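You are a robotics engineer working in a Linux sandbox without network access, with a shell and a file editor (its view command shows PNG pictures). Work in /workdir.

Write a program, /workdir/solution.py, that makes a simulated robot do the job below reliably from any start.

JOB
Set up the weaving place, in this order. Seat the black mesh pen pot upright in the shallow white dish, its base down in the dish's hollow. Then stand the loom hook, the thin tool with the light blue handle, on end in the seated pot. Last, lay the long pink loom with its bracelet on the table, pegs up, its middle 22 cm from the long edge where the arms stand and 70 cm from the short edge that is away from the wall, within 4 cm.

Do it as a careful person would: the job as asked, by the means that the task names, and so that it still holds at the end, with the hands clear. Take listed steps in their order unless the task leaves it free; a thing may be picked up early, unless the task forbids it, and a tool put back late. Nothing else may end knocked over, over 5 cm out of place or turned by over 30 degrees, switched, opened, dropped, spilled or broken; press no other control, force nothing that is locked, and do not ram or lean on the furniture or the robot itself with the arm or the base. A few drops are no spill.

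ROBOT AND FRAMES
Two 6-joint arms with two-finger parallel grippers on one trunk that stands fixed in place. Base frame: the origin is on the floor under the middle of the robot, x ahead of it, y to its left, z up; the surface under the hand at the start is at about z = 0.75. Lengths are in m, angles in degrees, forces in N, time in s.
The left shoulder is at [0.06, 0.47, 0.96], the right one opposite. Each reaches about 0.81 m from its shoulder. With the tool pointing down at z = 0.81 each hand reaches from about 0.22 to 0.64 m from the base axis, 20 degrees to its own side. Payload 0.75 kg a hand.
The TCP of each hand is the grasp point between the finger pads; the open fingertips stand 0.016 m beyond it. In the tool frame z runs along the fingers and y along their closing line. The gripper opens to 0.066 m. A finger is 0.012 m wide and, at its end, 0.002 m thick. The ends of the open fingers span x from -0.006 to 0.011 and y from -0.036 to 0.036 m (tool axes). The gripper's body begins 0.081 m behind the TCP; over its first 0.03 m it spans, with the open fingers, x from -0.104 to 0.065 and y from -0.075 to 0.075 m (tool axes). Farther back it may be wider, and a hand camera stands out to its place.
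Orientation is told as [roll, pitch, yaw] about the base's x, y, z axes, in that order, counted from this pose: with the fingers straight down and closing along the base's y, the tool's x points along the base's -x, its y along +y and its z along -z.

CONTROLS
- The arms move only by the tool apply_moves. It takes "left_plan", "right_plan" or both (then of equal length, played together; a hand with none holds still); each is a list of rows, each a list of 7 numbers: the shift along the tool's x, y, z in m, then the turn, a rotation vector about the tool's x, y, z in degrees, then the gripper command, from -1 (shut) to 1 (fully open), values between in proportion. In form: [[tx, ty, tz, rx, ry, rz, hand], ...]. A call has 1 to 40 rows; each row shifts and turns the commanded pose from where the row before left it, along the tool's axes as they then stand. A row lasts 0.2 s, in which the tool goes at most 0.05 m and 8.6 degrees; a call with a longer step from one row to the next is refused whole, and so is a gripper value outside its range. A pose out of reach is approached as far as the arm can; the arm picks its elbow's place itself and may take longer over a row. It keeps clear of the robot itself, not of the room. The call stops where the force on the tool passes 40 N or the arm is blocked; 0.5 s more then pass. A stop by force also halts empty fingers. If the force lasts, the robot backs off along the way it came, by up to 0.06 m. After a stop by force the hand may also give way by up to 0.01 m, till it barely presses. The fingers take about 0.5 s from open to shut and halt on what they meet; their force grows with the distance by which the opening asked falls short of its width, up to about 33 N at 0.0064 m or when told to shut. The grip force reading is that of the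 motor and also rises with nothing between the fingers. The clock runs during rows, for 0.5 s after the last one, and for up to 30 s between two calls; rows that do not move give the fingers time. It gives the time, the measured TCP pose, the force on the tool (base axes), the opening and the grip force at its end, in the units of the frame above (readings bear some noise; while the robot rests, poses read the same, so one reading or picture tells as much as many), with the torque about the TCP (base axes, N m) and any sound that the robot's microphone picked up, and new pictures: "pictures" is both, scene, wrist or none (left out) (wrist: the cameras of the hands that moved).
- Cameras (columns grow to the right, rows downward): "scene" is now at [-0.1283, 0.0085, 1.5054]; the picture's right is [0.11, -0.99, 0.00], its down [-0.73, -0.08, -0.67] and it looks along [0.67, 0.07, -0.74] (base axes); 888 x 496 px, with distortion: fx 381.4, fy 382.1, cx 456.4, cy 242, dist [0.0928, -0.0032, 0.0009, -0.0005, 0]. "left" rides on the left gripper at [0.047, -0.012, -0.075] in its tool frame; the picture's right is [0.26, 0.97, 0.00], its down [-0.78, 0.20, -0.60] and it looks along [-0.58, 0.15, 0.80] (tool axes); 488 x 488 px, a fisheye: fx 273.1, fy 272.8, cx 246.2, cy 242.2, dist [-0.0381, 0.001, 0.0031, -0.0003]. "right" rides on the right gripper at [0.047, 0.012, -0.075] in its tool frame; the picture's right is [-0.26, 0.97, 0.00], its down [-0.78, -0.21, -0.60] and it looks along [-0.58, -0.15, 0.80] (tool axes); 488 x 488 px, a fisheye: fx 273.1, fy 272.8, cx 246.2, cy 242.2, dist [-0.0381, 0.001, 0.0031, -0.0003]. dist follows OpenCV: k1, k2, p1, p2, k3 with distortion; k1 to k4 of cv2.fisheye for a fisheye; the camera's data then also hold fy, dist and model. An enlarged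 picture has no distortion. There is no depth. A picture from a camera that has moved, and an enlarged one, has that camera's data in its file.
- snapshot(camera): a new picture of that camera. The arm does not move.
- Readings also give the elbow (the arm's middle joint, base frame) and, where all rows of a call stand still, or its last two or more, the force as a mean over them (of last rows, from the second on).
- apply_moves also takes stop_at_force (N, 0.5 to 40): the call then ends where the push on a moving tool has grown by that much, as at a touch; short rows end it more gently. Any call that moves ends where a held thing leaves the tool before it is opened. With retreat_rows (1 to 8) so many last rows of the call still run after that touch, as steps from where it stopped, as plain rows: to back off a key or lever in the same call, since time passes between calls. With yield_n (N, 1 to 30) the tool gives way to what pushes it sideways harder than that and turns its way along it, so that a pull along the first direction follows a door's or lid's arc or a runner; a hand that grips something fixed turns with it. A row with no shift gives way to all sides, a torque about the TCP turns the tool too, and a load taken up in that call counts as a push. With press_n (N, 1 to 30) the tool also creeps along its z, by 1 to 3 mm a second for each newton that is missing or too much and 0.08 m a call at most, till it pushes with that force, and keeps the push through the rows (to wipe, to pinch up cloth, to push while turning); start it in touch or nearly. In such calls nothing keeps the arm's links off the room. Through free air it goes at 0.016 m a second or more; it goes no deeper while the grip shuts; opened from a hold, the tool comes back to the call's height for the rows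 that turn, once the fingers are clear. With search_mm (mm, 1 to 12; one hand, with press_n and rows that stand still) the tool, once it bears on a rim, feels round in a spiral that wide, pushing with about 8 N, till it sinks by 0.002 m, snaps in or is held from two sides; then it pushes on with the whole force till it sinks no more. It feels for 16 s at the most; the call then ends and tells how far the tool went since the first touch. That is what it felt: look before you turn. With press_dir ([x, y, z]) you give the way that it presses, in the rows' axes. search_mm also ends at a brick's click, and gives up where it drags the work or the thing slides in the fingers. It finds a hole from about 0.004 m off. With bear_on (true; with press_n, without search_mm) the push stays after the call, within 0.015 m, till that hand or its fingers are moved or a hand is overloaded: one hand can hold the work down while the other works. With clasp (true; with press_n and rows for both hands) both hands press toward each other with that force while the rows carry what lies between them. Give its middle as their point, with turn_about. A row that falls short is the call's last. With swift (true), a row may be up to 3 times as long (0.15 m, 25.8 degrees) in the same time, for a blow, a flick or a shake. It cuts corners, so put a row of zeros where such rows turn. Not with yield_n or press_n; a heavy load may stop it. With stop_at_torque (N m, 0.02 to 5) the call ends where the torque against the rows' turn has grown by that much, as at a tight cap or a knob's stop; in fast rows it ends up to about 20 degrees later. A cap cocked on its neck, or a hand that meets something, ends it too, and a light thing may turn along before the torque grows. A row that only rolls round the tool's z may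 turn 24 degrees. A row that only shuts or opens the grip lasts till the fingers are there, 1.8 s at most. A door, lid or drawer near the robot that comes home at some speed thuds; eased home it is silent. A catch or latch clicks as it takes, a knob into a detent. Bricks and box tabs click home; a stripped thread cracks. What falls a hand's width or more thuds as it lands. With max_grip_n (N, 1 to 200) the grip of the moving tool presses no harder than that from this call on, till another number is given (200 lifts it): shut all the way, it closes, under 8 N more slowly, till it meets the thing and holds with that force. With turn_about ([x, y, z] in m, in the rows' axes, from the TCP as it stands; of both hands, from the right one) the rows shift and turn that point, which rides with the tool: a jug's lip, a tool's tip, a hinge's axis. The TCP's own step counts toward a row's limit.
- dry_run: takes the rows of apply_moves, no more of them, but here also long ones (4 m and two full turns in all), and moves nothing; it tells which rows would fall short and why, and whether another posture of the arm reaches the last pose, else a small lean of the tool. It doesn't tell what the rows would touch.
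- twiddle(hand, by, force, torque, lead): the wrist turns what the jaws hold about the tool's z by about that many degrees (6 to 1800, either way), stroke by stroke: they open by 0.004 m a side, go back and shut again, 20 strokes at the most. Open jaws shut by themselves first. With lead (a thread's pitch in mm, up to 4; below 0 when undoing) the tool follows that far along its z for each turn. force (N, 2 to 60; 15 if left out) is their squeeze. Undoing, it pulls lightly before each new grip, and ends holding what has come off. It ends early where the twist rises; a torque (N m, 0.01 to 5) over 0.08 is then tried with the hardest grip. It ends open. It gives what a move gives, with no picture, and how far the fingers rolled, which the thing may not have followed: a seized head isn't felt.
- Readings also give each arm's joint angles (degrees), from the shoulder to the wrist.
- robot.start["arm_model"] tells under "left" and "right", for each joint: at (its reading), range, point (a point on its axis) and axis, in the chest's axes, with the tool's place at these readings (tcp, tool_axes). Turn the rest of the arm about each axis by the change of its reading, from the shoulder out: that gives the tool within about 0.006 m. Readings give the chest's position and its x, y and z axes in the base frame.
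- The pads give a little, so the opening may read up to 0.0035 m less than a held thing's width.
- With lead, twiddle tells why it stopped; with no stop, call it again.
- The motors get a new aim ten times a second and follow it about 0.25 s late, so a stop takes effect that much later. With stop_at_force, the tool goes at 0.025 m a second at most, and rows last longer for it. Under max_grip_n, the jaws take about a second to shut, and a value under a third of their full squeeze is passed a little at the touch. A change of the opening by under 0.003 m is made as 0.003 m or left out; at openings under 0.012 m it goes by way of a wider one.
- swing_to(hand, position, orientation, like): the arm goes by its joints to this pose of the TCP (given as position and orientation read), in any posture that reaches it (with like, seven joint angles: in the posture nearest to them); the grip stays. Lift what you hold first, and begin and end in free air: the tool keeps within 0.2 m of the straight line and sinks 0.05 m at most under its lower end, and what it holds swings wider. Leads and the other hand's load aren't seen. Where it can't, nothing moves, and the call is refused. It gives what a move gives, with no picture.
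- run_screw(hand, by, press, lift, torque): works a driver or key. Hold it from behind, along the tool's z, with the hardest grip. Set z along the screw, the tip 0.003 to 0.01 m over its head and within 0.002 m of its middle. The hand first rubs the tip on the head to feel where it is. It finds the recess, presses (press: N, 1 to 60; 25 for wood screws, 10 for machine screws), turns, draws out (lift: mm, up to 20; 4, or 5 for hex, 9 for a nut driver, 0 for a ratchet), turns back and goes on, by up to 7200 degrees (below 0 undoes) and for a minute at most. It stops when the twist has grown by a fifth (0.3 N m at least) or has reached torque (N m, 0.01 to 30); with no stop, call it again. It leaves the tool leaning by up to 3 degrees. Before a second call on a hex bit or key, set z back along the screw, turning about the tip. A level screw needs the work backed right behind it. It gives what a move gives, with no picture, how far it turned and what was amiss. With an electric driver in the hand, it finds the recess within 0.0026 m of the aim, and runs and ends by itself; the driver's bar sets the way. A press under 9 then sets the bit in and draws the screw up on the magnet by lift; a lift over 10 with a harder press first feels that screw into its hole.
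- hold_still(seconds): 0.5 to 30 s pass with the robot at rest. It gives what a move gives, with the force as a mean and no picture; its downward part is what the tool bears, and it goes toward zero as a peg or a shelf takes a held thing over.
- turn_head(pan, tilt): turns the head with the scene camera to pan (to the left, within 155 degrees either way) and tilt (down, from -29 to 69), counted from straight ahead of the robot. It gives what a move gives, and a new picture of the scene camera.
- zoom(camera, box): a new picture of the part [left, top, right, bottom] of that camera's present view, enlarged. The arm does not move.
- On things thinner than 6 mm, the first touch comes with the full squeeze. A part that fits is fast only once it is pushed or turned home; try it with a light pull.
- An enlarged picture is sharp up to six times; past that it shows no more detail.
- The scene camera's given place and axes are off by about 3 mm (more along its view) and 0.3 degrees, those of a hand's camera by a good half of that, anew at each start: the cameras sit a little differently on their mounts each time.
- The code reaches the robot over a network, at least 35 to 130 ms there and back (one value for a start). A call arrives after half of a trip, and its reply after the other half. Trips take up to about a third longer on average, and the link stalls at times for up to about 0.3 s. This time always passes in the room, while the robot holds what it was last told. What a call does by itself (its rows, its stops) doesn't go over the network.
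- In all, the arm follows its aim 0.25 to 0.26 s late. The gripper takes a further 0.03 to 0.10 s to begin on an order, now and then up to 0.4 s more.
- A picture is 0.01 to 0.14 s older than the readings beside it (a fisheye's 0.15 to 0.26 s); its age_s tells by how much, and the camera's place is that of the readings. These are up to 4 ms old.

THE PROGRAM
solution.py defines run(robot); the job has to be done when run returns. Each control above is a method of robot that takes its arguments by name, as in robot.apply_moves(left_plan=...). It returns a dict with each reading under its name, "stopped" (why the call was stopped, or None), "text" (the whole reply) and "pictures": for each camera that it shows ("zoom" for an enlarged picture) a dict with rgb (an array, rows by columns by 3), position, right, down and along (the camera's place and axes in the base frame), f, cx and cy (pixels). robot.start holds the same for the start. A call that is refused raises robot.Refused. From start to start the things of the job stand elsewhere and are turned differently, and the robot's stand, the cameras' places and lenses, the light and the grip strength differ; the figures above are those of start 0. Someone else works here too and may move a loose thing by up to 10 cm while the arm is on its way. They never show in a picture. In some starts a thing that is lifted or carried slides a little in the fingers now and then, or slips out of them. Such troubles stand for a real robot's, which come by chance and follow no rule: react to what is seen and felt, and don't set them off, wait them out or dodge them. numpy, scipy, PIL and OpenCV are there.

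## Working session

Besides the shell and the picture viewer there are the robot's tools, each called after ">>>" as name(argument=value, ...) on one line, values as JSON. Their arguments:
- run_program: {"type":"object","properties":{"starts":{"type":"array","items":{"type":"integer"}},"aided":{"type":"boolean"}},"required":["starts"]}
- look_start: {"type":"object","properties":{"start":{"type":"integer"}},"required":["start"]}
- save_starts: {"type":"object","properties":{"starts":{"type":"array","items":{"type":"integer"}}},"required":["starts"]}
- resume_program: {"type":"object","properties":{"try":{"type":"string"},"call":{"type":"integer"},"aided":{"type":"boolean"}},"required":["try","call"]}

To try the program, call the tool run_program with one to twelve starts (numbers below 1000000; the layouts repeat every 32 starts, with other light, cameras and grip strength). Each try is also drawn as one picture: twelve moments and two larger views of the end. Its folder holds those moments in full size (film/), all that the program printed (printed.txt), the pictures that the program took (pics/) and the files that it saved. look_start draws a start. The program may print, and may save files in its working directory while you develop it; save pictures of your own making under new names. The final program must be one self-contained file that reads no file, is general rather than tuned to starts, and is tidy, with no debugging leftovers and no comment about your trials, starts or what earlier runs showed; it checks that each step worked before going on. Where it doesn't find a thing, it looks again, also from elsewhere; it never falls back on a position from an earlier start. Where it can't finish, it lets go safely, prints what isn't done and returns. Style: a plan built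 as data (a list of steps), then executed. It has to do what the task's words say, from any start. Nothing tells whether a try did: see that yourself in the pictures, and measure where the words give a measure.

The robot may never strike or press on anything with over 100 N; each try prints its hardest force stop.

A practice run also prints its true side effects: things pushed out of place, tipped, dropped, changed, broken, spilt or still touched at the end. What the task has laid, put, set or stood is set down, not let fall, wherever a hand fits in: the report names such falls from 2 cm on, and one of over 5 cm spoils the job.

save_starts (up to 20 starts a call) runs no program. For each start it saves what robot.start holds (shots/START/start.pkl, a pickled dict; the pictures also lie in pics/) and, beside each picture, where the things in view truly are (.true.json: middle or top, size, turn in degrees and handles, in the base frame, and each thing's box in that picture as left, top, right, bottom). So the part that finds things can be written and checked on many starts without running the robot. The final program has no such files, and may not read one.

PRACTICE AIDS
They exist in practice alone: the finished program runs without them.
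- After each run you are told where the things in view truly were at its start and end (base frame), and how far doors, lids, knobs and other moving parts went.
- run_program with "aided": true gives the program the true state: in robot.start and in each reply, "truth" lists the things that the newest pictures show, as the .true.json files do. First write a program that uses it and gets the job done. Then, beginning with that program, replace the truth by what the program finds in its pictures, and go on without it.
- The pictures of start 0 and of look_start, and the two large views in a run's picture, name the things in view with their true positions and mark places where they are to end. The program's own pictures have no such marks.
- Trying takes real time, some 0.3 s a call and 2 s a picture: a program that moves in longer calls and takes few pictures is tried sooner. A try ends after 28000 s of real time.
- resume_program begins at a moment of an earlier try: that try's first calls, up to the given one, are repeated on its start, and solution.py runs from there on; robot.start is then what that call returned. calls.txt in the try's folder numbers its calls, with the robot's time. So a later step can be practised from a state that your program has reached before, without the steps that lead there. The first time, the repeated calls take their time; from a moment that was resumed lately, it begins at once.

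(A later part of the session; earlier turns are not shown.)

```bash
cd /workdir && cat src/d_arm.py
```

```text
# ---------------------------------------------------------------- arms

class Arm:
    """One arm, commanded by where its tool is truly to be.

    A posture is (waist, shoulder, elbow, pitch, side, roll). A stance is the tool's (tilt, side,
    roll) relative to the arm's upright plane: tilt 0 points down and 90 straight outward. With
    side 0 the forearm does not turn, and the wrist may pass through its stretched position.
    """

    DOWN = np.diag([-1.0, 1.0, -1.0])
    ROLL_LIMIT = 170

    def __init__(self, robot, side):
        self.robot, self.side = robot, side
        self.sign = 1 if side == "right" else -1
        model = robot.start["arm_model"][side]
        shoulder, elbow, wrist = (np.array(model["point"][k]) for k in (1, 3, 5))
        self.shoulder = shoulder + robot.start["chest position"]
        self.links = np.linalg.norm([elbow - shoulder, wrist - elbow, model["tcp"] - wrist], axis=1)
        self.shift, self.twist = np.zeros(3), np.eye(3)  # the true pose against the read one
        self.grip, self.way_back = 1.0, []  # way_back: poses that return what it holds
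        self.reply = robot.start
        self.command = self.aim = self.read_posture()

    # Kinematics, in terms of the readings.

    def forward(self, posture):
        waist, shoulder, elbow, pitch, side, roll = posture
        upper, fore = np.radians([shoulder, shoulder + elbow])
        out, up = self.links[:2] @ np.array([[np.sin(upper), np.cos(upper)], [np.sin(fore), np.cos(fore)]])
        axes = turn("ZYX", waist, shoulder + elbow + pitch, side) @ turn("Z", roll)
        return self.shoulder + out * toward(waist) + up * UP + self.links[2] * axes[:, 2], axes

    def _wrist(self, position, stance):
        """The waist angle, and how far out and up from the shoulder the wrist lies."""
        tilt, side = np.radians(stance[:2])
        way, hand = position - self.shoulder, self.links[2]
        flat, aside = np.hypot(*way[:2]), -hand * np.sin(side)
        waist = heading(way) - np.degrees(np.arcsin(np.clip(aside / flat, -1, 1)))
        out = np.sqrt(max(flat ** 2 - aside ** 2, 0)) - hand * np.cos(side) * np.sin(tilt)
        return waist, out, way[2] + hand * np.cos(side) * np.cos(tilt)

    def stretch(self, position, stance):
        """The wrist's distance from the shoulder, as a part of the arm's length."""
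        return np.hypot(*self._wrist(position, stance)[1:]) / self.links[:2].sum()

    def inverse(self, position, stance):
        if not 0.25 < self.stretch(position, stance) < 0.995:
            raise Trouble(f"a place is out of the {self.side} arm's reach")
        waist, out, up = self._wrist(position, stance)
        (a, b), c = self.links[:2], np.hypot(out, up)
        upper = np.degrees(np.arctan2(out, up) - np.arccos((a * a + c * c - b * b) / (2 * a * c)))
        elbow = 180 - np.degrees(np.arccos((a * a + b * b - c * c) / (2 * a * b)))
        return np.array([waist, upper, elbow, 180 - stance[0] - upper - elbow, stance[1], stance[2]])

    @staticmethod
    def stance_in(posture):
        return np.array([180 - posture[1:4].sum(), posture[4], posture[5]])

    @staticmethod
    def _stance_of(waist, axes):
        pitch, side, roll = Rotation.from_matrix(turn("Z", -waist) @ axes).as_euler("YXZ", degrees=True)
        return np.array([wrap(180 - pitch), side, roll])

    def read_pose(self):
        angles = self.reply[self.side + "_orientation"]
        return np.array(self.reply[self.side + "_position"]), turn("xyz", *angles) @ self.DOWN

    def read_posture(self):
        position, axes = self.read_pose()
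        waist = heading(position - self.links[2] * axes[:, 2] - self.shoulder)
        return self.inverse(position, self._stance_of(waist, axes))

    # The true pose.

    def true_axes(self, position, stance):
        waist = self._wrist(position, stance)[0]
        return turn("ZYX", waist, 180 - stance[0], stance[1]) @ self.twist @ turn("Z", stance[2])

    def _offset(self, position):
        return turn("Z", heading(position - self.shoulder)) @ self.shift

    @property
    def position(self):
        position = self.read_pose()[0]
        return position + self._offset(position)

    @property
    def stance(self):
        return self.stance_in(self.read_posture())

    @property
    def axes(self):
        return self.true_axes(self.read_pose()[0], self.stance)

    @property
    def opening(self):
        return self.reply[self.side + "_opening"]

    @property
    def holding(self):
        return self.grip == -1 and self.opening > 0.001

    def stance_for(self, position, axes):
        """The stance that gives the tool these true axes at this position, as far as the roll can."""
        stance = np.zeros(3)
        for _ in range(6):
            roll = turn("Z", stance[2])
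            stance = self._stance_of(self._wrist(position, stance)[0], axes @ roll.T @ self.twist.T @ roll)
        nearest = self.aim[5] + wrap(stance[2] - self.aim[5])
        stance[2] = np.clip(nearest if abs(nearest) < 185 else stance[2], -self.ROLL_LIMIT, self.ROLL_LIMIT)
        return stance

    def pose_placing(self, held, wanted):
        """The pose, with side 0, that brings a point and a direction of the tool's frame to the wanted ones."""
        position, stance = wanted[0], np.array([45.0, 0, 0])
        for _ in range(4):
            stance[::2] = least_squares(lambda x: self.true_axes(position, (x[0], 0, x[1])) @ held[1] - wanted[1],
                                        stance[::2]).x
            position = wanted[0] - self.true_axes(position, stance) @ held[0]
        return position, stance

    def to_tool(self, thing):
        return type(thing)(self.axes.T @ (thing[0] - self.position), self.axes.T @ thing[1])

    def from_tool(self, thing):
        return type(thing)(self.position + self.axes @ thing[0], self.axes @ thing[1])

    def look(self, table):
        """A picture of the hand camera; its match with the table's map renews the true pose."""
        self.play([self.command], pictures="wrist")
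        view = View(self.reply["pictures"][self.side])
        position, axes = self.read_pose()
        mount, mount_axes = axes.T @ (view.position - position), axes.T @ view.axes
        view.position, view.axes = self.position + self.axes @ mount, self.axes @ mount_axes
        view.matched = table.register(view, self.axes[:, 2])
        LOG('   look',self.side,view.matched,1000*self.shift,Rotation.from_matrix(self.twist).as_rotvec(degrees=True))#DEV
        if view.matched:
            true = view.axes @ mount_axes.T
            roll = turn("Z", self.stance[2])
            self.twist = roll @ axes.T @ true @ roll.T
            self.shift = turn("Z", -heading(position - self.shoulder)) @ (view.position - true @ mount - position)
        return view

    # Motion.

    def play(self, postures, pictures="none", **options):
        """Send rows that pass through these postures."""
        rows, last = [], self.command
        position, axes = self.forward(last)
        for goal in postures:
            end, end_axes = self.forward(goal)
            angle = np.degrees(Rotation.from_matrix(axes.T @ end_axes).magnitude())
            count = int(max(np.linalg.norm(end - position) / 0.045, angle / 8)) + 1
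            for posture in np.linspace(last, goal, count + 1)[1:]:
                end, end_axes = self.forward(posture)
                spin = Rotation.from_matrix(axes.T @ end_axes).as_rotvec(degrees=True)
                rows.append([float(v) for v in (*axes.T @ (end - position), *spin, self.grip)])
                position, axes = end, end_axes
            last = goal
        for first in range(0, len(rows), 40):
            self.reply = self.robot.apply_moves(**{self.side + "_plan": rows[first:first + 40]},
                                                pictures=pictures, **options)
            if self.reply["stopped"] or "out of reach" in self.reply["text"]:
                self.command = self.read_posture()
                LOG('   STOP',[(k,v) for k,v in self.reply.items() if k.startswith(self.side) or k in ('time','stopped')],self.reply['text'].split(chr(10))[-2:])#DEV
                raise Trouble(f"the {self.side} arm stopped: {self.reply['stopped'] or 'out of reach'}")
        self.command = last

    def _leads(self, posture):
        """How far the command runs ahead of each joint as it falls and as it rises, due to friction."""
        position, axes = self.forward(posture)
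        out = apart(position - 0.8 * self.links[2] * axes[:, 2], self.shoulder)
        return np.array([[-0.15, 0.39 - 6.0 * out, -0.87, -0.25, 0, -0.2], [0.15, 0.3 - 1.2 * out, 0, 0.25, 0, 0.2]])

    def move(self, position, stance=None, speed=0.12):
        """Go straight to a true position, allowing for each joint's friction, and come to rest."""
        here = self.read_posture()
        here[4] = self.aim[4]
        start, start_stance = self.forward(here)[0], self.stance_in(here)
        stance = self.stance_in(self.aim) if stance is None else np.array(stance, float)
        end = position - self._offset(position)
        self.aim = self.inverse(end, stance)
        count = int(np.ceil(max(np.linalg.norm(end - start) / (0.2 * speed), 1,
                                np.abs(stance - start_stance).sum() / 6, np.abs(self.aim - here)[:4].max() / 5)))
        lead, run, postures = (self.command - here) * [1, 1, 1, 1, 0, 1], np.zeros(6), []
        for part in np.linspace(0, 1, count + 1)[1:]:
            posture = self.inverse(start + part * (end - start), start_stance + part * (stance - start_stance))
            step, here = posture - here, posture
            run = np.where(step * run > 0, run + step, step)
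            lead = lead + (np.choose(run > 0, self._leads(posture)) - lead) * np.minimum(np.abs(run) / 0.15, 1)
            postures.append(posture + lead)
        self.play(postures + [postures[-1]] * 2)
        LEADS.append((self.side,self.aim,run,speed,self.command-self.read_posture()))#DEV
        LOG('   move',self.reply['time'],self.side,position,stance.round(1),'err',(1000*(self.position-position)).round(1),(self.stance-stance).round(1),'open',self.opening)#DEV

    def carry(self, position, stance, speed=0.12):
        """Move with something in the fingers, and note the pose for the way back."""
        self.move(position, stance, speed)
        self.way_back.append((position, stance))

    def feel_table(self, position, stance):
        """Touch the table with the fingertips, then hold them just clear of it."""
        self.move(position - 0.002 * UP, stance, speed=0.03)
        touched = self.position[2]
        LOG('   touched',1000*(touched-position[2]),self.reply.get(self.side+'_mean force'))#DEV
        for _ in range(3):
            self.move(at_height(position, touched + 0.002))
            if 0.0005 < self.position[2] - touched < 0.0035:
                break

    def swing(self, position, stance):
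        """Go by the joints to a pose in free air; this also fixes the commanded pose anew."""
        posture = self.inverse(np.array(position, float), stance)
        position, axes = self.forward(posture)
        waist, shoulder, elbow, pitch, _, roll = posture
        self.reply = self.robot.swing_to(
            hand=self.side, position=position.tolist(),
            orientation=Rotation.from_matrix(axes @ self.DOWN).as_euler("xyz", degrees=True).tolist(),
            like=[float(v) for v in (self.sign * waist, shoulder - 11, 0, elbow + 11, 0, pitch, self.sign * roll)])
        self.command = self.aim = posture

    def set_opening(self, width):
        self.grip = float(np.clip(2 * width / FULL_OPENING - 1, -1, 1))
        self.play([self.command] * 4)

    def drawn_in(self, position, stance):
        """The position, or the nearest one toward the shoulder that the arm reaches with ease."""
        while self.stretch(position, stance) > 0.93:
            position = position + 0.005 * toward(heading(self.shoulder - position))
        return position

    def park(self):
        if self.position[2] < TRAVEL_Z:
            self.move(self.drawn_in(at_height(self.position, TRAVEL_Z), self.stance_in(self.aim)))
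        self.swing(self.shoulder + [0.22, 0, 0.1], (0, 0, 0))
```

```bash
cd /workdir && cat src/e_job.py
```

```text
# ---------------------------------------------------------------- the workplace

class Workplace:
    """The robot at the table, and what it last saw there."""

    GAZES = ((0, 50), (-8, 54), (8, 46))
    LOOKOUTS = (("right", 0.40, -0.33), ("right", 0.50, -0.15), ("left", 0.48, 0.12))

    def __init__(self, robot):
        self.robot = robot
        self.arms = {side: Arm(robot, side) for side in ("left", "right")}
        self.setbacks = 0
        self.scene = self.mosaic = self.table = None
        self.dish = self.pot = self.loom = self.loom_place = None

    def survey(self):
        """With the arms out of the way, map the table; after a setback, from another head pose."""
        for arm in self.arms.values():
            arm.park()
        pan, tilt = self.GAZES[self.setbacks % len(self.GAZES)]
        self.robot.turn_head(pan=pan, tilt=tilt)
        self.robot.hold_still(seconds=0.5)
        self.scene = View(self.robot.snapshot(camera="scene")["pictures"]["scene"])
        tiles = [self.zoom(xs + ys, TABLE_Z, TABLE_Z + 0.03)
                 for xs in ((0.2, 0.5), (0.48, 0.86)) for ys in ((-0.66, -0.1), (-0.12, 0.44))]
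        self.mosaic = Mosaic([self.scene] + tiles)
        self.table = TableMap(self.mosaic)

    def zoom(self, area, low, high):
        pixels = self.scene.project([[x, y, z] for x in area[:2] for y in area[2:] for z in (low, high)])
        box = np.clip([pixels.min(0), pixels.max(0) + 1], 0, self.scene.rgb.shape[1::-1])
        return View(self.robot.zoom(camera="scene", box=box.astype(int).ravel().tolist())["pictures"]["zoom"])

    def closeup(self, pot):
        return self.zoom(around(pot.foot, 0.08), TABLE_Z, pot.foot[2] + POT_HEIGHT + 0.01)

    def find(self, name, finder):
        """Look for a thing in the survey, and failing that through the hand cameras."""
        found = finder(self.mosaic)
        for side, x, y in self.LOOKOUTS:
            if found is not None:
                return found
            arm = self.arms[side]
            arm.move(np.array([x, y, TRAVEL_Z]), (30, 0, 0))
            view = arm.look(self.table)
            found = finder(view) if view.matched else None
            arm.park()
        if found is None:
            raise Trouble(f"the {name} is not to be seen")
        return found

    def nearer_arm(self, point):
        return min(self.arms.values(), key=lambda arm: apart(point, arm.shoulder))

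    def take(self, arm, name, thing, grasp, trace, opening, heights):
        """Come down on a thing, looking again at each height, and shut the fingers on it."""
        position, stance = grasp(thing)
        arm.grip, steep = 2 * opening / FULL_OPENING - 1, np.minimum(stance, [30, 180, 180])
        short_of_it = at_height(position + 0.15 * (arm.shoulder - position), TRAVEL_Z)
        arm.move(arm.drawn_in(short_of_it, steep), steep, speed=0.2)
        if not arm.look(self.table).matched:
            raise Trouble("the hand camera does not recognise the table")
        for height in heights:
            position, stance = grasp(thing)
            arm.move(arm.drawn_in(position + height * UP, stance), stance)
            thing = trace(arm.look(self.table), thing)
            if thing is None:
                raise Trouble(f"the {name} is no longer where it was")
        position, stance = grasp(thing)
        arm.move(position + 0.7 * heights[-1] * UP, stance)
        arm.move(position + 0.008 * UP, stance, speed=0.06)
        if position[2] < TABLE_Z + FINGERTIP + 0.005:
            arm.feel_table(position, stance)
        else:
            arm.move(position, stance, speed=0.03)
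        arm.set_opening(0)
        LOG('   closed',arm.opening,arm.reply[arm.side+'_gripper_force'])#DEV
        if not arm.holding:
            raise Trouble(f"the fingers missed the {name}")
        return thing

    def let_go(self, arm):
        arm.way_back = []
        arm.set_opening(arm.opening + 0.024)

    def recover(self):
        """Put back what a hand still holds, and open the fingers."""
        self.setbacks += 1
        for arm in self.arms.values():
            for pose in reversed(arm.way_back):
                for _ in range(3):
                    with suppress(Trouble, self.robot.Refused):
                        if arm.holding:
                            arm.move(*pose, speed=0.08)
                        break
            if arm.grip == -1:
                with suppress(Trouble, self.robot.Refused):
                    self.let_go(arm)


# ---------------------------------------------------------------- the pot

def pot_is_seated(place):
    place.dish = place.find("dish", find_dish)
    seated = Pot(place.dish + SEAT_HEIGHT * UP, UP)
    place.pot = (trace_pot([place.closeup(seated)], [seated], KNOWN_HEIGHT)
                 or place.find("pot", lambda view: find_pot(view, place.dish)))
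    LOG('   seated?',1000*(place.pot.foot-place.dish),np.degrees(place.pot.axis[:2]))#DEV
    TRUTH(place.arms['left'],'pot',place.pot.foot+0.049*place.pot.axis,'pen pot')#DEV
    lean = np.degrees(np.arccos(min(place.pot.axis[2], 1)))
    return apart(place.pot.foot, place.dish) < 0.008 and (lean < 5 or lean < 9 and hook_is_standing(place))


def seat_pot(place):
    """Pinch the pot's rim from the side, and set the pot into the dish."""
    pot, dish, arm = place.pot, place.dish, place.nearer_arm(place.pot.foot)

    def grasp(pot, tilt):
        """The flatter the fingers come, the less deep they fit into the round rim."""
        forward, _, down = turn("Y", tilt).T * [[-1], [1], [1]]
        depth = np.interp(tilt, (30, 45, 60), (0.032, 0.020, 0.011))
        rim = FINGERTIP * UP - depth * down - 0.015 * forward + [0, arm.sign * (POT_RADIUS - POT_WALL / 2), 0]
        return arm.pose_placing((rim + POT_HEIGHT * down, -down), pot)

    def trace(view, pot):
        guesses = [Pot(pot.foot + shift * toward(0), pot.axis) for shift in (0, -0.008, 0.008)]
        return trace_pot([place.closeup(pot), view] if view.matched else [view], guesses, FREE)

    def foot_to(point):
        """The pose that holds the pot at a point, as upright as the arm's reach allows."""
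        inward = toward(heading(arm.shoulder - point))
        for lean in np.radians(np.arange(0, 30, 2)):
            axis = np.cos(lean) * UP + np.sin(lean) * inward
            pose = arm.pose_placing(held, (point + POT_RADIUS * np.sin(lean) * UP, axis))
            if arm.stretch(*pose) < 0.94:
                break
        return pose

    def foot_over(point):
        """The pose in which the pot clears the loom and the dish even if it slides down to the fingertips."""
        depth = POT_HEIGHT + (held.foot - FINGERTIP * UP) @ held.axis
        return foot_to(point + (0.052 + max(depth, 0)) * UP)

    def measure():
        """The pot in the tool's frame, and the head camera's picture of it."""
        view, expected = arm.look(place.table), arm.from_tool(held)
        zoom = place.closeup(expected)
        pot = trace_held_pot([zoom, view], expected, arm.position, arm.axes[:, 1])
        CASES.append((zoom.__dict__,view.__dict__,[tuple(expected)],pot and tuple(pot)))#DEV
        TRUTH(arm,'held pot',pot and pot.foot+0.049*pot.axis,'pen pot')#DEV
        if pot is None:
            raise Trouble("the pot does not hang in the fingers as it should")
        LOG('   engaged',(lambda h:(h.foot - FINGERTIP * UP) @ h.axis + POT_HEIGHT)(arm.to_tool(pot)),arm.to_tool(pot))#DEV
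        return arm.to_tool(pot), zoom

    tilt = next((tilt for tilt in range(30, 64) if arm.stretch(*grasp(pot, tilt)) < 0.93), 64)
    pot = place.take(arm, "pot", pot, lambda pot: grasp(pot, tilt), trace, 0.034, (0.09, 0.055))
    held = arm.to_tool(pot)
    arm.way_back = [foot_to(pot.foot)]
    arm.move(*foot_over(pot.foot), speed=0.05)
    held, _ = measure()
    arm.way_back = [foot_to(pot.foot), foot_over(pot.foot)]
    arm.move(*arm.way_back[-1], speed=0.06)
    for _ in range(4):
        arm.move(*foot_over(dish), speed=0.08)
        held, zoom = measure()
        arm.way_back = [foot_to(pot.foot), foot_over(pot.foot)]
        seen = find_dish(zoom, around(dish, 0.02))
        if seen is None:
            seen = find_dish(place.zoom(around(dish, 0.18), TABLE_Z, TABLE_Z + DISH_HEIGHT), around(dish, 0.12))
        if seen is None:
            raise Trouble("the dish is no longer where it was")
        LOG('   dish',1000*(seen-dish))#DEV
        dish = seen
        if apart(arm.from_tool(held).foot, dish) < 0.015:
            break
    else:
        raise Trouble("the pot did not get over the dish")
    seat = dish + SEAT_HEIGHT * UP
    arm.way_back = [foot_to(seat)]
    arm.move(*foot_to(seat + 0.015 * UP), speed=0.08)
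    held, _ = measure()
    arm.move(*foot_to(seat + 0.007 * UP))
    arm.move(*foot_to(seat - 0.001 * UP), speed=0.03)
    TRUTH(arm,'pot down',arm.from_tool(held).foot+0.049*UP,'pen pot')#DEV
    arm.move(arm.position + 0.0015 * UP)  # fingers that still press would tilt the pot as they open
    place.let_go(arm)
    arm.move(arm.position + 0.055 * UP, speed=0.08)


# ---------------------------------------------------------------- the hook

def hook_is_standing(place):
    view = place.zoom(around(place.pot.foot, 0.09), TABLE_Z, TABLE_Z + 0.17)
    return find_standing_hook(view, place.pot) is not None


def stand_hook(place):
    """Take the hook near its butt, turn the hand level so that it hangs, and lower it into the pot.

    The level hand's own camera cannot see the table, so the other hand watches from the side.
    """
    hook, pot, from_butt = place.find("hook", find_hook), place.pot, 0.02
    arm = place.nearer_arm(hook.point)
    watcher, = (other for other in place.arms.values() if other is not arm)

    def grasp(hook):
        spot = hook.point + from_butt * hook.way
        spot += np.clip(crowding(place.mosaic, spot, hook.way), -0.008, 0.008) * np.cross(UP, hook.way)
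        LOG('   crowding',crowding(place.mosaic, hook.point + from_butt * hook.way, hook.way))#DEV
        tips = at_height(spot, TABLE_Z if spot[2] < TABLE_Z + HANDLE_WIDTH else spot[2] - HANDLE_WIDTH / 2)
        tilt = next((tilt for tilt in range(45) if arm.stretch(tips + 0.12 * UP, (tilt, 0, 0)) < 0.92), 45)
        fingers = turn("ZY", heading(tips - arm.shoulder), 180 - tilt) @ UP
        closing, position = unit(np.cross(fingers, hook.way)), tips - FINGERTIP * fingers
        return position, arm.stance_for(position, np.column_stack([np.cross(closing, fingers), closing, fingers]))

    def measure():
        """The hook in the tool's frame; it may have slid or swung in the fingers."""
        hook, view = arm.from_tool(held), watcher.look(place.table)
        zoom = place.zoom(around(hook.point, 0.09), hook.point[2] - 0.12, hook.point[2] + 0.03)
        seen = trace_hook([zoom, view], hook, [place.mosaic, background])
        CASES.append((zoom.__dict__,view.__dict__,tuple(hook),seen and tuple(seen)))#DEV
        TRUTH(arm,'held hook seen',seen and seen.point+seen.way*HOOK_LENGTH/2,'loom hook')#DEV
        LOG('   ways',hook.way,seen and seen.way)#DEV
        LOG('   from butt',seen and (arm.position - seen.point) @ seen.way)#DEV
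        if seen is None or seen.way[2] > -0.5:
            raise Trouble("the hook does not hang in the fingers as it should")
        if HOOK_LENGTH - (arm.position - seen.point) @ seen.way < POT_HEIGHT:
            raise Trouble("the hook is held too low to reach the pot's floor")
        return arm.to_tool(seen), view

    def tip_to(point):
        position, stance = arm.pose_placing((held.point + HOOK_LENGTH * held.way, held.way), (point, hanging))
        if not (25 < stance[0] < 110 and abs(stance[2]) < 50):
            raise Trouble("the hook has swung too far in the fingers")
        return position, stance

    def tip():
        hook = arm.from_tool(held)
        return hook.point + HOOK_LENGTH * hook.way

    facing = heading(pot.foot - watcher.shoulder) - 40 * arm.sign
    post = at_height(pot.foot - 0.19 * toward(facing), TRAVEL_Z)
    watcher.grip = 1.0
    watcher.move(post, watcher.stance_for(post, turn("ZY", facing, 155)), speed=0.2)
    background = watcher.look(place.table)
    if not background.matched:
        raise Trouble("the hand camera does not recognise the table")

    hook = place.take(arm, "hook", hook, grasp, lambda view, hook: trace_hook([place.mosaic, view], hook),
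                      0.028, (0.10, 0.05))
    TRUTH(arm,'hook taken',hook.point+hook.way*HOOK_LENGTH/2,'loom hook')#DEV
    held, home = arm.to_tool(hook), (arm.position, arm.stance_in(arm.aim))
    held = Bar(held.point * [1, 0, 1], unit(held.way * [1, 0, 1]))
    arm.way_back = [home]
    arm.carry(home[0] + 0.03 * UP, home[1], speed=0.08)
    arm.carry(arm.drawn_in(home[0] + 0.16 * UP, home[1]), home[1] * [1, 0, 1])

    # It is brought in from the middle of the table, and stood leaning away from there.
    aside = toward(heading(pot.foot - arm.shoulder) + 90 * arm.sign)
    hanging, mouth = unit(-UP - 0.2 * aside), POT_HEIGHT * UP
    position, stance = tip_to(pot.foot + mouth - 0.12 * aside)
    arm.carry(position - 0.05 * UP, stance * [0.6, 1, 1])
    arm.carry(*tip_to(pot.foot + mouth + 0.04 * UP - 0.06 * aside))
    arm.carry(*tip_to(pot.foot + mouth + 0.04 * UP), speed=0.08)
    held, view = measure()
    pot = trace_pot([place.closeup(pot), view], [pot], KNOWN_HEIGHT)
    if pot is None:
        raise Trouble("the pot is no longer where it was")
    for _ in range(3):
        arm.carry(*tip_to(pot.foot + mouth + 0.02 * UP), speed=0.08)
        held, _ = measure()
        if apart(tip(), pot.foot) < 0.015 and arm.from_tool(held).way @ hanging > 0.98:
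            break
    else:
        raise Trouble("the hook did not get over the pot")
    floor = pot.foot + 0.004 * UP - 0.01 * aside
    arm.move(*tip_to(floor + 0.05 * UP), speed=0.08)
    held, _ = measure()
    TRUTH(arm,'potA',pot.foot,'pen pot')#DEV
    arm.move(*tip_to(floor + 0.012 * UP), speed=0.05)
    TRUTH(arm,'potB',pot.foot,'pen pot')#DEV
    arm.move(*tip_to(floor), speed=0.02)
    TRUTH(arm,'hook down',arm.from_tool(held).point+arm.from_tool(held).way*HOOK_LENGTH/2,'loom hook')#DEV
    TRUTH(arm,'potC',pot.foot,'pen pot')#DEV
    place.let_go(arm)
    TRUTH(arm,'potD',pot.foot,'pen pot')#DEV
    arm.move(arm.position - 0.075 * arm.axes[:, 2] + 0.015 * UP, speed=0.06)
    TRUTH(arm,'potE',pot.foot,'pen pot')#DEV


# ---------------------------------------------------------------- the loom

def loom_is_laid(place):
    place.loom, place.loom_place = place.find("loom", find_loom), place.find("table's corner", find_loom_place)
    LOG('   laid?',place.loom.point,place.loom_place,heading(place.loom.way))#DEV
    return apart(place.loom.point, place.loom_place) < LOOM_TOLERANCE - 0.01


def free_pose_near(view, loom, goal):
    """The pose for the loom, close to its goal, that best keeps it off the other things."""
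    step, points = 0.002, grid(around(goal, 0.24), 0.002, TABLE_Z)
    along, across = np.moveaxis(np.abs((points - loom.point) @ np.array([loom.way, np.cross(UP, loom.way)]).T), -1, 0)
    free = is_wood(view.colours(points)[0]) | ((along < LOOM_LENGTH / 2 + 0.025) & (across < LOOM_WIDTH / 2 + 0.025))
    free = cv2.morphologyEx(free.astype(np.uint8), cv2.MORPH_CLOSE, np.ones((2, 2)))
    room = cv2.distanceTransform(free, cv2.DIST_L2, 5) * step

    def merit(pose):
        body = plane(pose.point, pose.way, np.linspace(-0.5, 0.5, 53) * LOOM_LENGTH,
                     np.cross(UP, pose.way), np.linspace(-0.5, 0.5, 7) * LOOM_WIDTH)
        rows, columns, _ = np.round((body - points[0, 0]) / step).astype(int).T
        gaps = room[rows, columns]
        return (min(gaps.min(), 0.022) - 0.5 * (gaps == 0).mean() - 0.6 * apart(pose.point, goal)
                - 0.0003 * abs(wrap(heading(pose.way) - heading(loom.way))))

    spots = [spot for spot in grid(around(goal, 0.024), 0.004, TABLE_Z).reshape(-1, 3) if apart(spot, goal) < 0.023]
    return max((Bar(spot, turn("Z", angle) @ loom.way) for spot in spots for angle in range(-24, 25, 4)), key=merit)


def lay_loom(place):
    """Take the loom across the middle of its base and carry it low to its place."""
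    arm, lift = place.nearer_arm(place.loom.point), 0.03
    loom = Bar(place.loom.point, place.loom.way * np.sign(place.loom.way @ (place.loom.point - arm.shoulder)))
    goal = free_pose_near(place.mosaic, loom, place.loom_place)
    LOG('   goal',1000*(goal.point-place.loom_place),heading(goal.way),heading(loom.way))#DEV

    def grasp(loom, lean, height=0.0):
        axes = turn("ZY", heading(loom.way), 180 - lean)
        position = loom.point + (0.005 * np.sin(np.radians(lean)) + height) * UP - FINGERTIP * axes[:, 2]
        return position, arm.stance_for(position, axes)

    lean = next((lean for lean in range(12, 32)
                 if max(arm.stretch(*grasp(pose, lean, lift)) for pose in (loom, goal)) < 0.95), 32)
    loom = place.take(arm, "loom", loom, lambda loom: grasp(loom, lean), trace_loom, FULL_OPENING, (0.12, 0.06))
    if abs(arm.opening - LOOM_WIDTH) > 0.008:
        raise Trouble("the fingers did not shut on the loom's base")

    clear = arm.position[2] - grasp(loom, lean)[0][2]

    # The dish's rim may overhang the loom, which is then drawn out from under it first.
    side, to_dish = np.cross(UP, loom.way), place.dish - loom.point
    overlap = DISH_RADIUS + LOOM_WIDTH / 2 + 0.012 - abs(to_dish @ side)
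    if overlap > 0 and abs(to_dish @ loom.way) < LOOM_LENGTH / 2 + DISH_RADIUS / 2:
        loom = Bar(loom.point - min(overlap, 0.025) * np.sign(to_dish @ side) * side, loom.way)
        arm.move(*grasp(loom, lean, clear + 0.002), speed=0.03)
    arm.way_back = [grasp(loom, lean, clear), grasp(loom, lean, lift)]
    arm.move(*arm.way_back[-1], speed=0.05)
    arm.move(*grasp(goal, lean, lift), speed=0.08)
    arm.look(place.table)
    TRUTH(arm,'loom over goal',goal.point+(0.015+lift)*UP,'pink peg loom')#DEV
    arm.move(*grasp(goal, lean, clear + 0.01), speed=0.06)
    arm.move(*grasp(goal, lean, clear - 0.002), speed=0.03)
    TRUTH(arm,'loom down',goal.point+0.015*UP,'pink peg loom')#DEV
    place.let_go(arm)
    arm.move(arm.position - 0.06 * arm.axes[:, 2], speed=0.06)


# ---------------------------------------------------------------- the plan

Step = namedtuple("Step", "words act check")

PLAN = [
    Step("seat the pen pot in the dish", seat_pot, pot_is_seated),
    Step("stand the loom hook in the pot", stand_hook, hook_is_standing),
    Step("lay the loom in its place", lay_loom, loom_is_laid),
]
ROUNDS = 12


def run(robot):
    """Survey the table and work on the first step that does not hold, until all of them do."""
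    place, done = Workplace(robot), 0
    for rounds_left in range(ROUNDS, -1, -1):
        try:
            place.survey()
            done = 0
            while done < len(PLAN) and PLAN[done].check(place):
                done += 1
            if done == len(PLAN) or not rounds_left:
                break
            print(f"Going to {PLAN[done].words}.")
            PLAN[done].act(place)
        except (Trouble, robot.Refused, ValueError) as trouble:
            print(f"Trouble: {trouble}")
            place.recover()
    for step in PLAN[done:]:
        print(f"Not done: {step.words}.")
    pickle.dump(LEADS,open('leads.pkl','wb')); pickle.dump(CASES,open('cases.pkl','wb'))#DEV
```

```bash
cd /workdir && cat src/c_find.py
```

```text
# ---------------------------------------------------------------- finding things

Pot = namedtuple("Pot", "foot axis")  # the middle of its underside, and the way to its rim
Bar = namedtuple("Bar", "point way")  # hook: butt and way to the tip; loom: middle and long way
Band = namedtuple("Band", "radius height half side")  # a circular edge: side +1 outer, -1 inner

POT_BANDS = (Band(0.0405, 0.0940, 0.0030, 1), Band(0.0384, 0.0940, 0.0032, -1), Band(0.0405, 0.0052, 0.0047, 1))
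POT_RINGS = ((0.0395, 0.094, 1), (0.047, 0.094, -0.6), (0.032, 0.094, -0.4),  # radius, height, weight
             (0.035, 0.004, 0.6), (0.047, 0.004, -0.6))
DISH_BANDS = (Band(DISH_RADIUS, DISH_HEIGHT - 0.001, 0.0007, 1),)

# How firmly a fit keeps a round thing's x, y, z and its two leans at their first values.
UPRIGHT = np.array([0, 0, 1e5, 1e4, 1e4])
KNOWN_HEIGHT = np.array([0, 0, 1e5, 10, 10])
FREE = np.array([0, 0, 300, 10, 10])


def ramp(value, zero, one):
    return np.clip((value.astype(np.float32) - zero) / (one - zero), 0, 1)


def wood_level(view):
    """How bright the table is in a picture; other brightnesses are judged against it."""
    rgb = (view.views[-1] if isinstance(view, Mosaic) else view).rgb[::3, ::3]
    wood = is_wood(np.ascontiguousarray(rgb))
    return float(np.median(rgb[..., 0][wood])) if wood.sum() > 50 else 170.0


def blackness(rgb, level):
    red, blue = rgb[..., 0].astype(np.float32), rgb[..., 2]
    return ramp(np.log((red + 1.2 * np.maximum(red - blue, 0) + 4) / level), 0.1, -1.4)


def whiteness(rgb, level):
    _, saturation, value = hsv(rgb)
    green_lack = (rgb[..., 2].astype(np.float32) - rgb[..., 1]) / np.maximum(value, 1)
    return ramp(saturation, 130, 50) * ramp(value / level, 0.3, 0.6) * ramp(green_lack, 0.16, 0.08)


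def is_handle(rgb):
    hue, saturation, value = hsv(rgb)
    return (hue >= 78) & (hue <= 102) & (saturation > 60) & (value > 35)


def is_loom(rgb):
    green, blue = rgb[..., 1].astype(np.float32), rgb[..., 2].astype(np.float32)
    return (blue > 1.1 * green + 3) & (blue > 0.5 * rgb[..., 0]) & (hsv(rgb)[1] > 35)


def ring_means(view, area, z, quality, rings, step=0.002):
    """For each place in the area, the mean quality in rings around it, at the height z."""
    pad = int(max(outer for _, outer in rings) / step) + 1
    points = grid(np.add(area, np.array([-1, 1, -1, 1]) * pad * step), step, z)
    rgb, seen = view.colours(points)
    seen = seen.astype(np.float32)
    value = quality(rgb, wood_level(view)) * seen
    radius, means = step * np.hypot(*np.mgrid[-pad:pad + 1, -pad:pad + 1]), []
    for inner, outer in rings:
        kernel = ramp(np.abs(radius - (inner + outer) / 2), (outer - inner + step) / 2, (outer - inner - step) / 2)
        kernel /= kernel.sum()
        mean = cv2.filter2D(value, -1, kernel) / np.maximum(cv2.filter2D(seen, -1, kernel), 0.5)
        means.append(mean[pad:-pad, pad:-pad])
    return points[pad:-pad, pad:-pad], means


def best_places(points, score, count):
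    score = score.copy()
    for _ in range(count):
        place = points.reshape(-1, 3)[score.argmax()]
        yield place, score.max()
        score[np.linalg.norm(points - place, axis=-1) < 0.025] = -np.inf


def fit_round(views, bands, quality, foot, axis, stiffness, reaches=(0.006, 0.003, 0.0015)):
    """Fit a round thing's circular edges to pictures.

    The stiffness holds the foot's x, y, z and the axis to their first values. Gives the foot, the
    axis and, for each picture and band, the part of the edge that was found.
    """
    angles = np.radians(np.arange(0, 360, 5.0))[:, None]
    east = unit(np.cross([0.1, 1, 0], axis))
    north, levels = np.cross(axis, east), [wood_level(view) for view in views]

    def edge(change, band, eye):
        tip = Rotation.from_rotvec(change[3] * east + change[4] * north)
        up, out = tip.apply(axis), tip.apply(np.cos(angles) * east + np.sin(angles) * north)
        points, tangent = foot + change[:3] + band.height * up + band.radius * out, np.cross(up, out)
        normal = unit(np.cross(tangent, points - eye))
        normal *= band.side * np.sign((normal * out).sum(1, keepdims=True))
        return points + band.half * np.sign(normal @ up)[:, None] * up, normal, tangent

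    change, step, half = np.zeros(5), 0.00025, 6
    for reach in reaches:
        offsets, found = np.arange(-reach - half * step, reach + (half + 0.5) * step, step), []
        for view, level in zip(views, levels):
            for band in bands:
                points, normal, tangent = edge(change, band, view.position)
                line = points[:, None] + offsets[:, None] * normal[:, None]
                samples = [view.colours(line + along * tangent[:, None]) for along in (-0.0012, 0, 0.0012)]
                profile = np.mean([quality(rgb, level) for rgb, _ in samples], axis=0)
                fall = cv2.filter2D(profile, -1, -np.sin(np.linspace(-np.pi, np.pi, 2 * half + 1))[None] / 3.73)
                fall = fall[:, half:-half]
                strong = (fall.max(1) > 0.2) & samples[1][1].all(1)
                found.append((band, view.position, line[np.arange(len(line)), half + fall.argmax(1)], normal, strong))

        def gaps(c):
            return [1000 * ((edge(c, band, eye)[0] - spots) * normal).sum(1)[strong]
                    for band, eye, spots, normal, strong in found]

        change = least_squares(lambda c: np.concatenate(gaps(c) + [c * stiffness]), change, loss="cauchy",
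                               f_scale=200 * reach, x_scale=[0.001] * 3 + [0.01] * 2, max_nfev=25).x
    parts = np.reshape([(np.abs(gap) < 0.8).sum() / len(angles) for gap in gaps(change)], (len(views), -1))
    return foot + change[:3], Rotation.from_rotvec(change[3] * east + change[4] * north).apply(axis), parts


def find_dish(view, area=WORK_AREA):
    """The middle of the dish's underside."""
    points, (rim, beyond) = ring_means(view, area, TABLE_Z + DISH_HEIGHT, whiteness, ((0.046, 0.053), (0.058, 0.064)))
    fits = [fit_round([view], DISH_BANDS, whiteness, at_height(place, TABLE_Z), UP, UPRIGHT)
            for place, score in best_places(points, rim - beyond, 3) if score > 0.25]
    LOG('   dish fits',[f[2].max().round(2) for f in fits])#DEV
    fits = [fit for fit in fits if fit[2].max() > 0.33]
    return max(fits, key=lambda fit: fit[2].max())[0] if fits else None


def trace_pot(views, guesses, *stiffnesses):
    """The pot near one of some poses: the fit that explains most of its edges."""
    fits = [fit_round(views, POT_BANDS, blackness, *guess, stiffness, (0.008, 0.005, 0.003, 0.0015))
            for guess in guesses for stiffness in stiffnesses]
    foot, axis, parts = max(fits, key=lambda fit: fit[2].sum())
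    LOG('   trace_pot',np.array([f[2].mean() for f in fits]).round(2),parts.ravel().round(2),(1000*(foot-guesses[0].foot)).round(1),np.degrees(axis[:2]).round(1))#DEV
    return Pot(foot, axis) if parts.mean() > 0.21 and axis[2] > 0.8 else None


def likeliest_pots(views, feet, axes):
    """Of many poses, the two in which rim and floor are darkest against what lies beside them."""
    angles, east = np.radians(np.arange(0, 360, 12))[:, None], unit(np.cross([0.1, 1, 0], axes))
    out, score = np.cos(angles) * east[:, None] + np.sin(angles) * np.cross(axes, east)[:, None], 0
    for view in views:
        for radius, height, weight in POT_RINGS:
            rgb, seen = view.colours((feet + height * axes)[:, None] + radius * out)
            score += weight * (blackness(rgb, wood_level(view)) * seen).mean(1)
    return [Pot(feet[k], axes[k]) for k in np.argsort(-score)[:2]]


def trace_held_pot(views, pot, pivot, closing):
    """The pot in the fingers; it may have slid from the given pose and swung about the pivot."""
    forward = unit(np.cross(closing, UP))
    swing, roll, drop, slide = np.mgrid[-30:31:3, -12:13:4, -12:29:4, -12:13:4].reshape(4, -1, 1)
    turns = Rotation.from_rotvec(swing * closing + roll * forward, degrees=True)
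    feet = pivot + turns.apply(pot.foot - pivot) + (slide * forward - drop * UP) / 1000
    return trace_pot(views, likeliest_pots(views, feet, turns.apply(pot.axis)), FREE)


def find_pot(view, dish):
    """The pot, if it stands about upright on the table or on the dish."""
    guesses = []
    for area, floor, count in ((WORK_AREA, TABLE_Z, 4), (around(dish, DISH_RADIUS), TABLE_Z + SEAT_HEIGHT, 2)):
        points, (inside, rim, outside) = ring_means(view, area, floor + POT_HEIGHT - 0.003, blackness,
                                                    ((0.028, 0.033), (0.037, 0.040), (0.044, 0.049)))
        _, (base, beyond) = ring_means(view, area, floor + 0.004, blackness, ((0.030, 0.038), (0.044, 0.052)))
        score = rim - (inside + outside) / 2 + 0.5 * cv2.dilate(base - beyond, np.ones((9, 9), np.uint8))
        if floor == TABLE_Z:
            score[np.linalg.norm((points - dish)[..., :2], axis=-1) < DISH_RADIUS + POT_RADIUS / 2] = -np.inf
        guesses += [Pot(at_height(place, floor), UP) for place, _ in best_places(points, score, count)]
    return trace_pot([view], guesses, UPRIGHT, KNOWN_HEIGHT)


def long_axis(points):
    """Middle, way, length and width of a set of points that fills a strip."""
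    middle = points.mean(0)
    _, spread, ways = np.linalg.svd(points - middle, full_matrices=False)
    low, high = np.percentile((points - middle) @ ways[0], [0.5, 99.5])
    return middle + ways[0] * (low + high) / 2, ways[0], (high - low) / 0.99, spread[1] * np.sqrt(12 / len(points))


def handles(view, points):
    """The light blue strips that a picture shows on a plane of points, longest first."""
    mask = cv2.morphologyEx(is_handle(view.colours(points)[0]).astype(np.uint8), cv2.MORPH_OPEN, np.ones((4, 4)))
    count, labels, stats, _ = cv2.connectedComponentsWithStats(cv2.morphologyEx(mask, cv2.MORPH_CLOSE, np.ones((4, 4))))
    strips = [long_axis(points[labels == k]) for k in range(1, count) if stats[k, cv2.CC_STAT_AREA] > 200]
    return sorted((strip for strip in strips if 0.007 < strip[3] < 0.02), key=lambda strip: -strip[2])


def find_hook(view):
    """The hook lying on the table. Its tip is at the end that the shaft and the dark grip are nearer to."""
    for middle, way, length, _ in handles(view, grid(WORK_AREA, 0.001, TABLE_Z + HANDLE_WIDTH / 2)):
        if not 0.9 < length / HANDLE_LENGTH < 1.25:
            continue

        def tipward(way):
            side = np.cross(UP, way)
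            shaft = view.colours(plane(middle, side, np.linspace(-0.006, 0.006, 25), way, np.linspace(0.05, 0.085, 40)))
            grip = view.colours(plane(middle, side, np.linspace(-0.004, 0.004, 9), way, np.linspace(0.008, 0.02, 20)))
            across = np.median(hsv(shaft[0])[1], axis=1)
            paler = min(across[:4].mean(), across[-4:].mean()) - across[7:-7].min()
            return np.clip(paler / 80, 0, 1) - 4 * np.log(hsv(grip[0])[2].mean() + 1)

        LOG('   hook votes',tipward(way),tipward(-way),length)#DEV
        way = max(way, -way, key=tipward)
        return Bar(middle - way * HANDLE_LENGTH / 2, way)
    return None


def crowding(view, spot, way):
    """How much nearer other things come to the hook at this spot from its right than from its left."""
    across = np.arange(-25, 26) / 1000
    rgb, _ = view.colours(plane(at_height(spot, TABLE_Z), way, across[15:-15], np.cross(UP, way), across))
    taken = (~is_wood(rgb) & shrink(~is_handle(rgb), 7)).mean(0) > 0.3
    left, right = (np.abs(across[taken & (across * sign > HANDLE_WIDTH / 2)]).min(initial=0.025) for sign in (1, -1))
    return left - right


def trace_hook(views, hook, backgrounds=(None, None)):
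    """The hook near a given pose, wherever it is held or lies: the handle that two cameras agree on.

    Each line of sight that shows light blue, and did not in the background picture from the same
    place, has to meet the handle; hidden parts don't matter.
    """
    middle, span, radius = hook.point + hook.way * HANDLE_LENGTH / 2, np.arange(-0.12, 0.12, 0.0007), HANDLE_WIDTH / 2
    sights = []
    for view, background in zip(views, backgrounds):
        ahead = unit(middle - view.position)
        across = unit(np.cross(ahead, [0.01, 0, 1]))
        points = plane(middle, across, span, np.cross(ahead, across), span)
        mask = cv2.morphologyEx(is_handle(view.colours(points)[0]).astype(np.uint8), cv2.MORPH_OPEN, np.ones((6, 6)))
        if background is not None:
            mask &= shrink(~is_handle(background.colours(points)[0]), 7)
        sights.append((view.position, unit(points[::2, ::2][mask[::2, ::2] > 0] - view.position)))

    def passes(change):
        """For each camera: by how many mm its lines miss the handle, and where along it they pass."""
        way = unit(hook.way + change[3:])
        for eye, rays in sights:
            normals, offset = np.cross(way, rays), eye - middle - change[:3]
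            sine = np.linalg.norm(normals, axis=1) + 1e-6
            along = (np.cross(offset, rays) * normals).sum(1) / sine ** 2
            beside = np.abs(normals @ offset) / sine - 0.75 * radius
            beyond = (np.abs(along) - HANDLE_LENGTH / 2) * sine - radius * np.abs(rays @ way)
            nearness = np.linalg.norm(eye - middle) / np.linalg.norm(offset)
            yield 1000 * nearness * np.hypot(np.maximum(beside, 0), np.maximum(beyond, 0)), along

    change, stiffness = np.zeros(6), np.array([100, 100, 100, 3, 3, 3])
    for scale in (20, 6, 1.5):
        change = least_squares(lambda c: np.concatenate([miss for miss, _ in passes(c)] + [c * stiffness]), change,
                               loss="cauchy", f_scale=scale, x_scale=1 / stiffness, max_nfev=40).x
    fits = list(passes(change))
    way, middle = unit(hook.way + change[3:]), middle + change[:3]
    LOG('   trace_hook',[((m<2.5).sum(),(m<12).sum(),len(m),round(1000*np.ptp(a[m<2.5])) if (m<2.5).any() else 0) for m,a in fits].__repr__().replace('np.int64',''),1000*change[:3],np.degrees(change[3:]))#DEV
    if any((miss < 2.5).sum() < max(40, 0.85 * (miss < 12).sum()) for miss, _ in fits) or middle[2] < TABLE_Z:
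        return None
    if np.ptp(np.concatenate([along[miss < 2.5] for miss, along in fits])) < 0.85 * HANDLE_LENGTH:
        return None
    return Bar(middle - way * HANDLE_LENGTH / 2, way)


def find_standing_hook(view, pot):
    """The hook standing in the pot: of all ways it can lean on the rim, the one that fits its handle."""
    feet = np.array([pot.foot + 0.004 * pot.axis + reach * toward(angle)
                     for reach in (0.006, 0.015, 0.024, 0.033) for angle in range(0, 360, 15)])
    rests = np.array([pot.foot + POT_HEIGHT * pot.axis + 0.031 * toward(angle) for angle in range(0, 360, 5)])
    ways = unit(rests[:, None] - feet).reshape(-1, 3)
    feet = np.tile(feet, (len(rests), 1))
    points = feet[:, None] + np.linspace(HOOK_LENGTH - HANDLE_LENGTH, HOOK_LENGTH, 20)[:, None] * ways[:, None]
    cover = is_handle(view.colours(points)[0]).mean(1)
    best = cover.argmax()
    LOG('   standing cover',cover[best],feet[best]-pot.foot,ways[best])#DEV
    return Bar(points[best, -1], -ways[best]) if cover[best] > 0.6 else None


def trace_loom(view, loom):
    """The loom near a given pose, by the middle line of its outline against the wood."""
    along, across, side = np.arange(-200, 201) / 1000, np.arange(-45, 46) / 1000, np.cross(UP, loom.way)
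    rgb, _ = view.colours(plane(at_height(loom.point, TABLE_Z + 0.013), loom.way, along, side, across))
    solid = cv2.morphologyEx((~is_wood(rgb)).astype(np.uint8), cv2.MORPH_CLOSE, np.ones((25, 3)))
    width, pink, within = solid.sum(1), is_loom(rgb).sum(1) > 20, np.abs(along) < LOOM_LENGTH / 2 - 0.012
    clean = within & pink & (width > 40) & (width < 68) & ~solid[:, [0, -1]].any(1)
    LOG('   trace_loom',clean.sum(),(within & (width < 20)).sum(),(pink & (np.abs(along) > 0.19)).sum())#DEV
    if clean.sum() < 30 or (within & (width < 20)).sum() > 5 or (pink & (np.abs(along) > 0.19)).sum() > 5:
        return None
    slope, offset = theilslopes((solid @ across)[clean] / width[clean], along[clean], method="joint")[:2]
    return Bar(loom.point + offset * side, unit(loom.way + slope * side))


def find_loom(view):
    """The loom lying on the table."""
    step = 0.003
    points = grid(WORK_AREA, step, TABLE_Z + 0.013)
    mask = cv2.morphologyEx(is_loom(view.colours(points)[0]).astype(np.uint8), cv2.MORPH_CLOSE, np.ones((4, 4)))
    mask, reach = blur(mask.astype(np.float32), 1.5), int(LOOM_LENGTH / 2 / step) + 2
    offsets, guesses = step * np.moveaxis(np.mgrid[-reach:reach + 1, -reach:reach + 1], 0, -1), []
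    for angle in range(0, 180, 3):
        along, across = np.abs(offsets @ toward(angle)[:2]), np.abs(offsets @ toward(angle + 90)[:2])
        kernel = ((along < LOOM_LENGTH / 2) & (across < LOOM_WIDTH / 2)).astype(np.float32)
        cover = cv2.filter2D(mask, -1, kernel / kernel.sum(), borderType=cv2.BORDER_CONSTANT)
        guesses.append((cover.max(), angle, cover.argmax()))
    cover, angle, index = max(guesses)
    if cover < 0.7:
        return None
    loom = Bar(at_height(points.reshape(-1, 3)[index], TABLE_Z), toward(angle))
    return trace_loom(view, loom) or loom


def table_edge(view, start, inward, along):
    """A point on a straight edge of the table and its inward normal, searched from outside."""
    depth = np.arange(0, 0.45, 0.001)
    lines = start + along[:, None, None] * np.cross(UP, inward) + depth[:, None] * inward
    rgb, _ = view.colours(lines)
    rgb = cv2.blur(rgb, (1, 3))
    top = is_wood(rgb) * ramp(rgb[..., 0] / wood_level(view), 0.25, 0.55)
    rise = cv2.filter2D(top, -1, np.r_[-np.ones(8), 0, np.ones(8)][None] / 8)
    crest = (rise > 0.5) & (rise == cv2.dilate(rise, np.ones((1, 15), np.uint8)))
    spots = lines[crest]
    if len(spots) < len(along) / 3:
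        return None
    # The edge is the outermost long straight line along which the wood begins.
    found = []
    for angle in np.arange(-12, 12.1, 0.5):
        normal = turn("Z", angle) @ inward
        level = np.sort(spots @ normal)
        votes = np.searchsorted(level, level + 0.003) - np.searchsorted(level, level - 0.003)
        found.append((votes.max(), angle, level[votes.argmax()]))
    votes, angle, level = max(found)
    if votes < len(along) / 3:
        return None
    middle, way, _, _ = long_axis(spots[np.abs(spots @ (turn("Z", angle) @ inward) - level) < 0.004])
    normal = np.cross(UP, way)
    return middle, normal * np.sign(normal @ inward)


def find_loom_place(view):
    """Where the loom's middle belongs. The wall is at the robot's right."""
    long_edge = table_edge(view, np.array([0.18, 0, TABLE_Z]), toward(0), np.arange(-0.5, 0.55, 0.004))
    if long_edge is None:
        return None
    corner_side = np.array([long_edge[0][0], 0.9, TABLE_Z])
    short_edge = table_edge(view, corner_side, toward(-90), np.arange(0.03, 0.55, 0.004))
    if short_edge is None:
        return None
    normals = np.array([long_edge[1][:2], short_edge[1][:2]])
    levels = [long_edge[0] @ long_edge[1] + FROM_LONG_EDGE, short_edge[0] @ short_edge[1] + FROM_SHORT_EDGE]
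    return at_height(np.linalg.solve(normals, levels), TABLE_Z)
```

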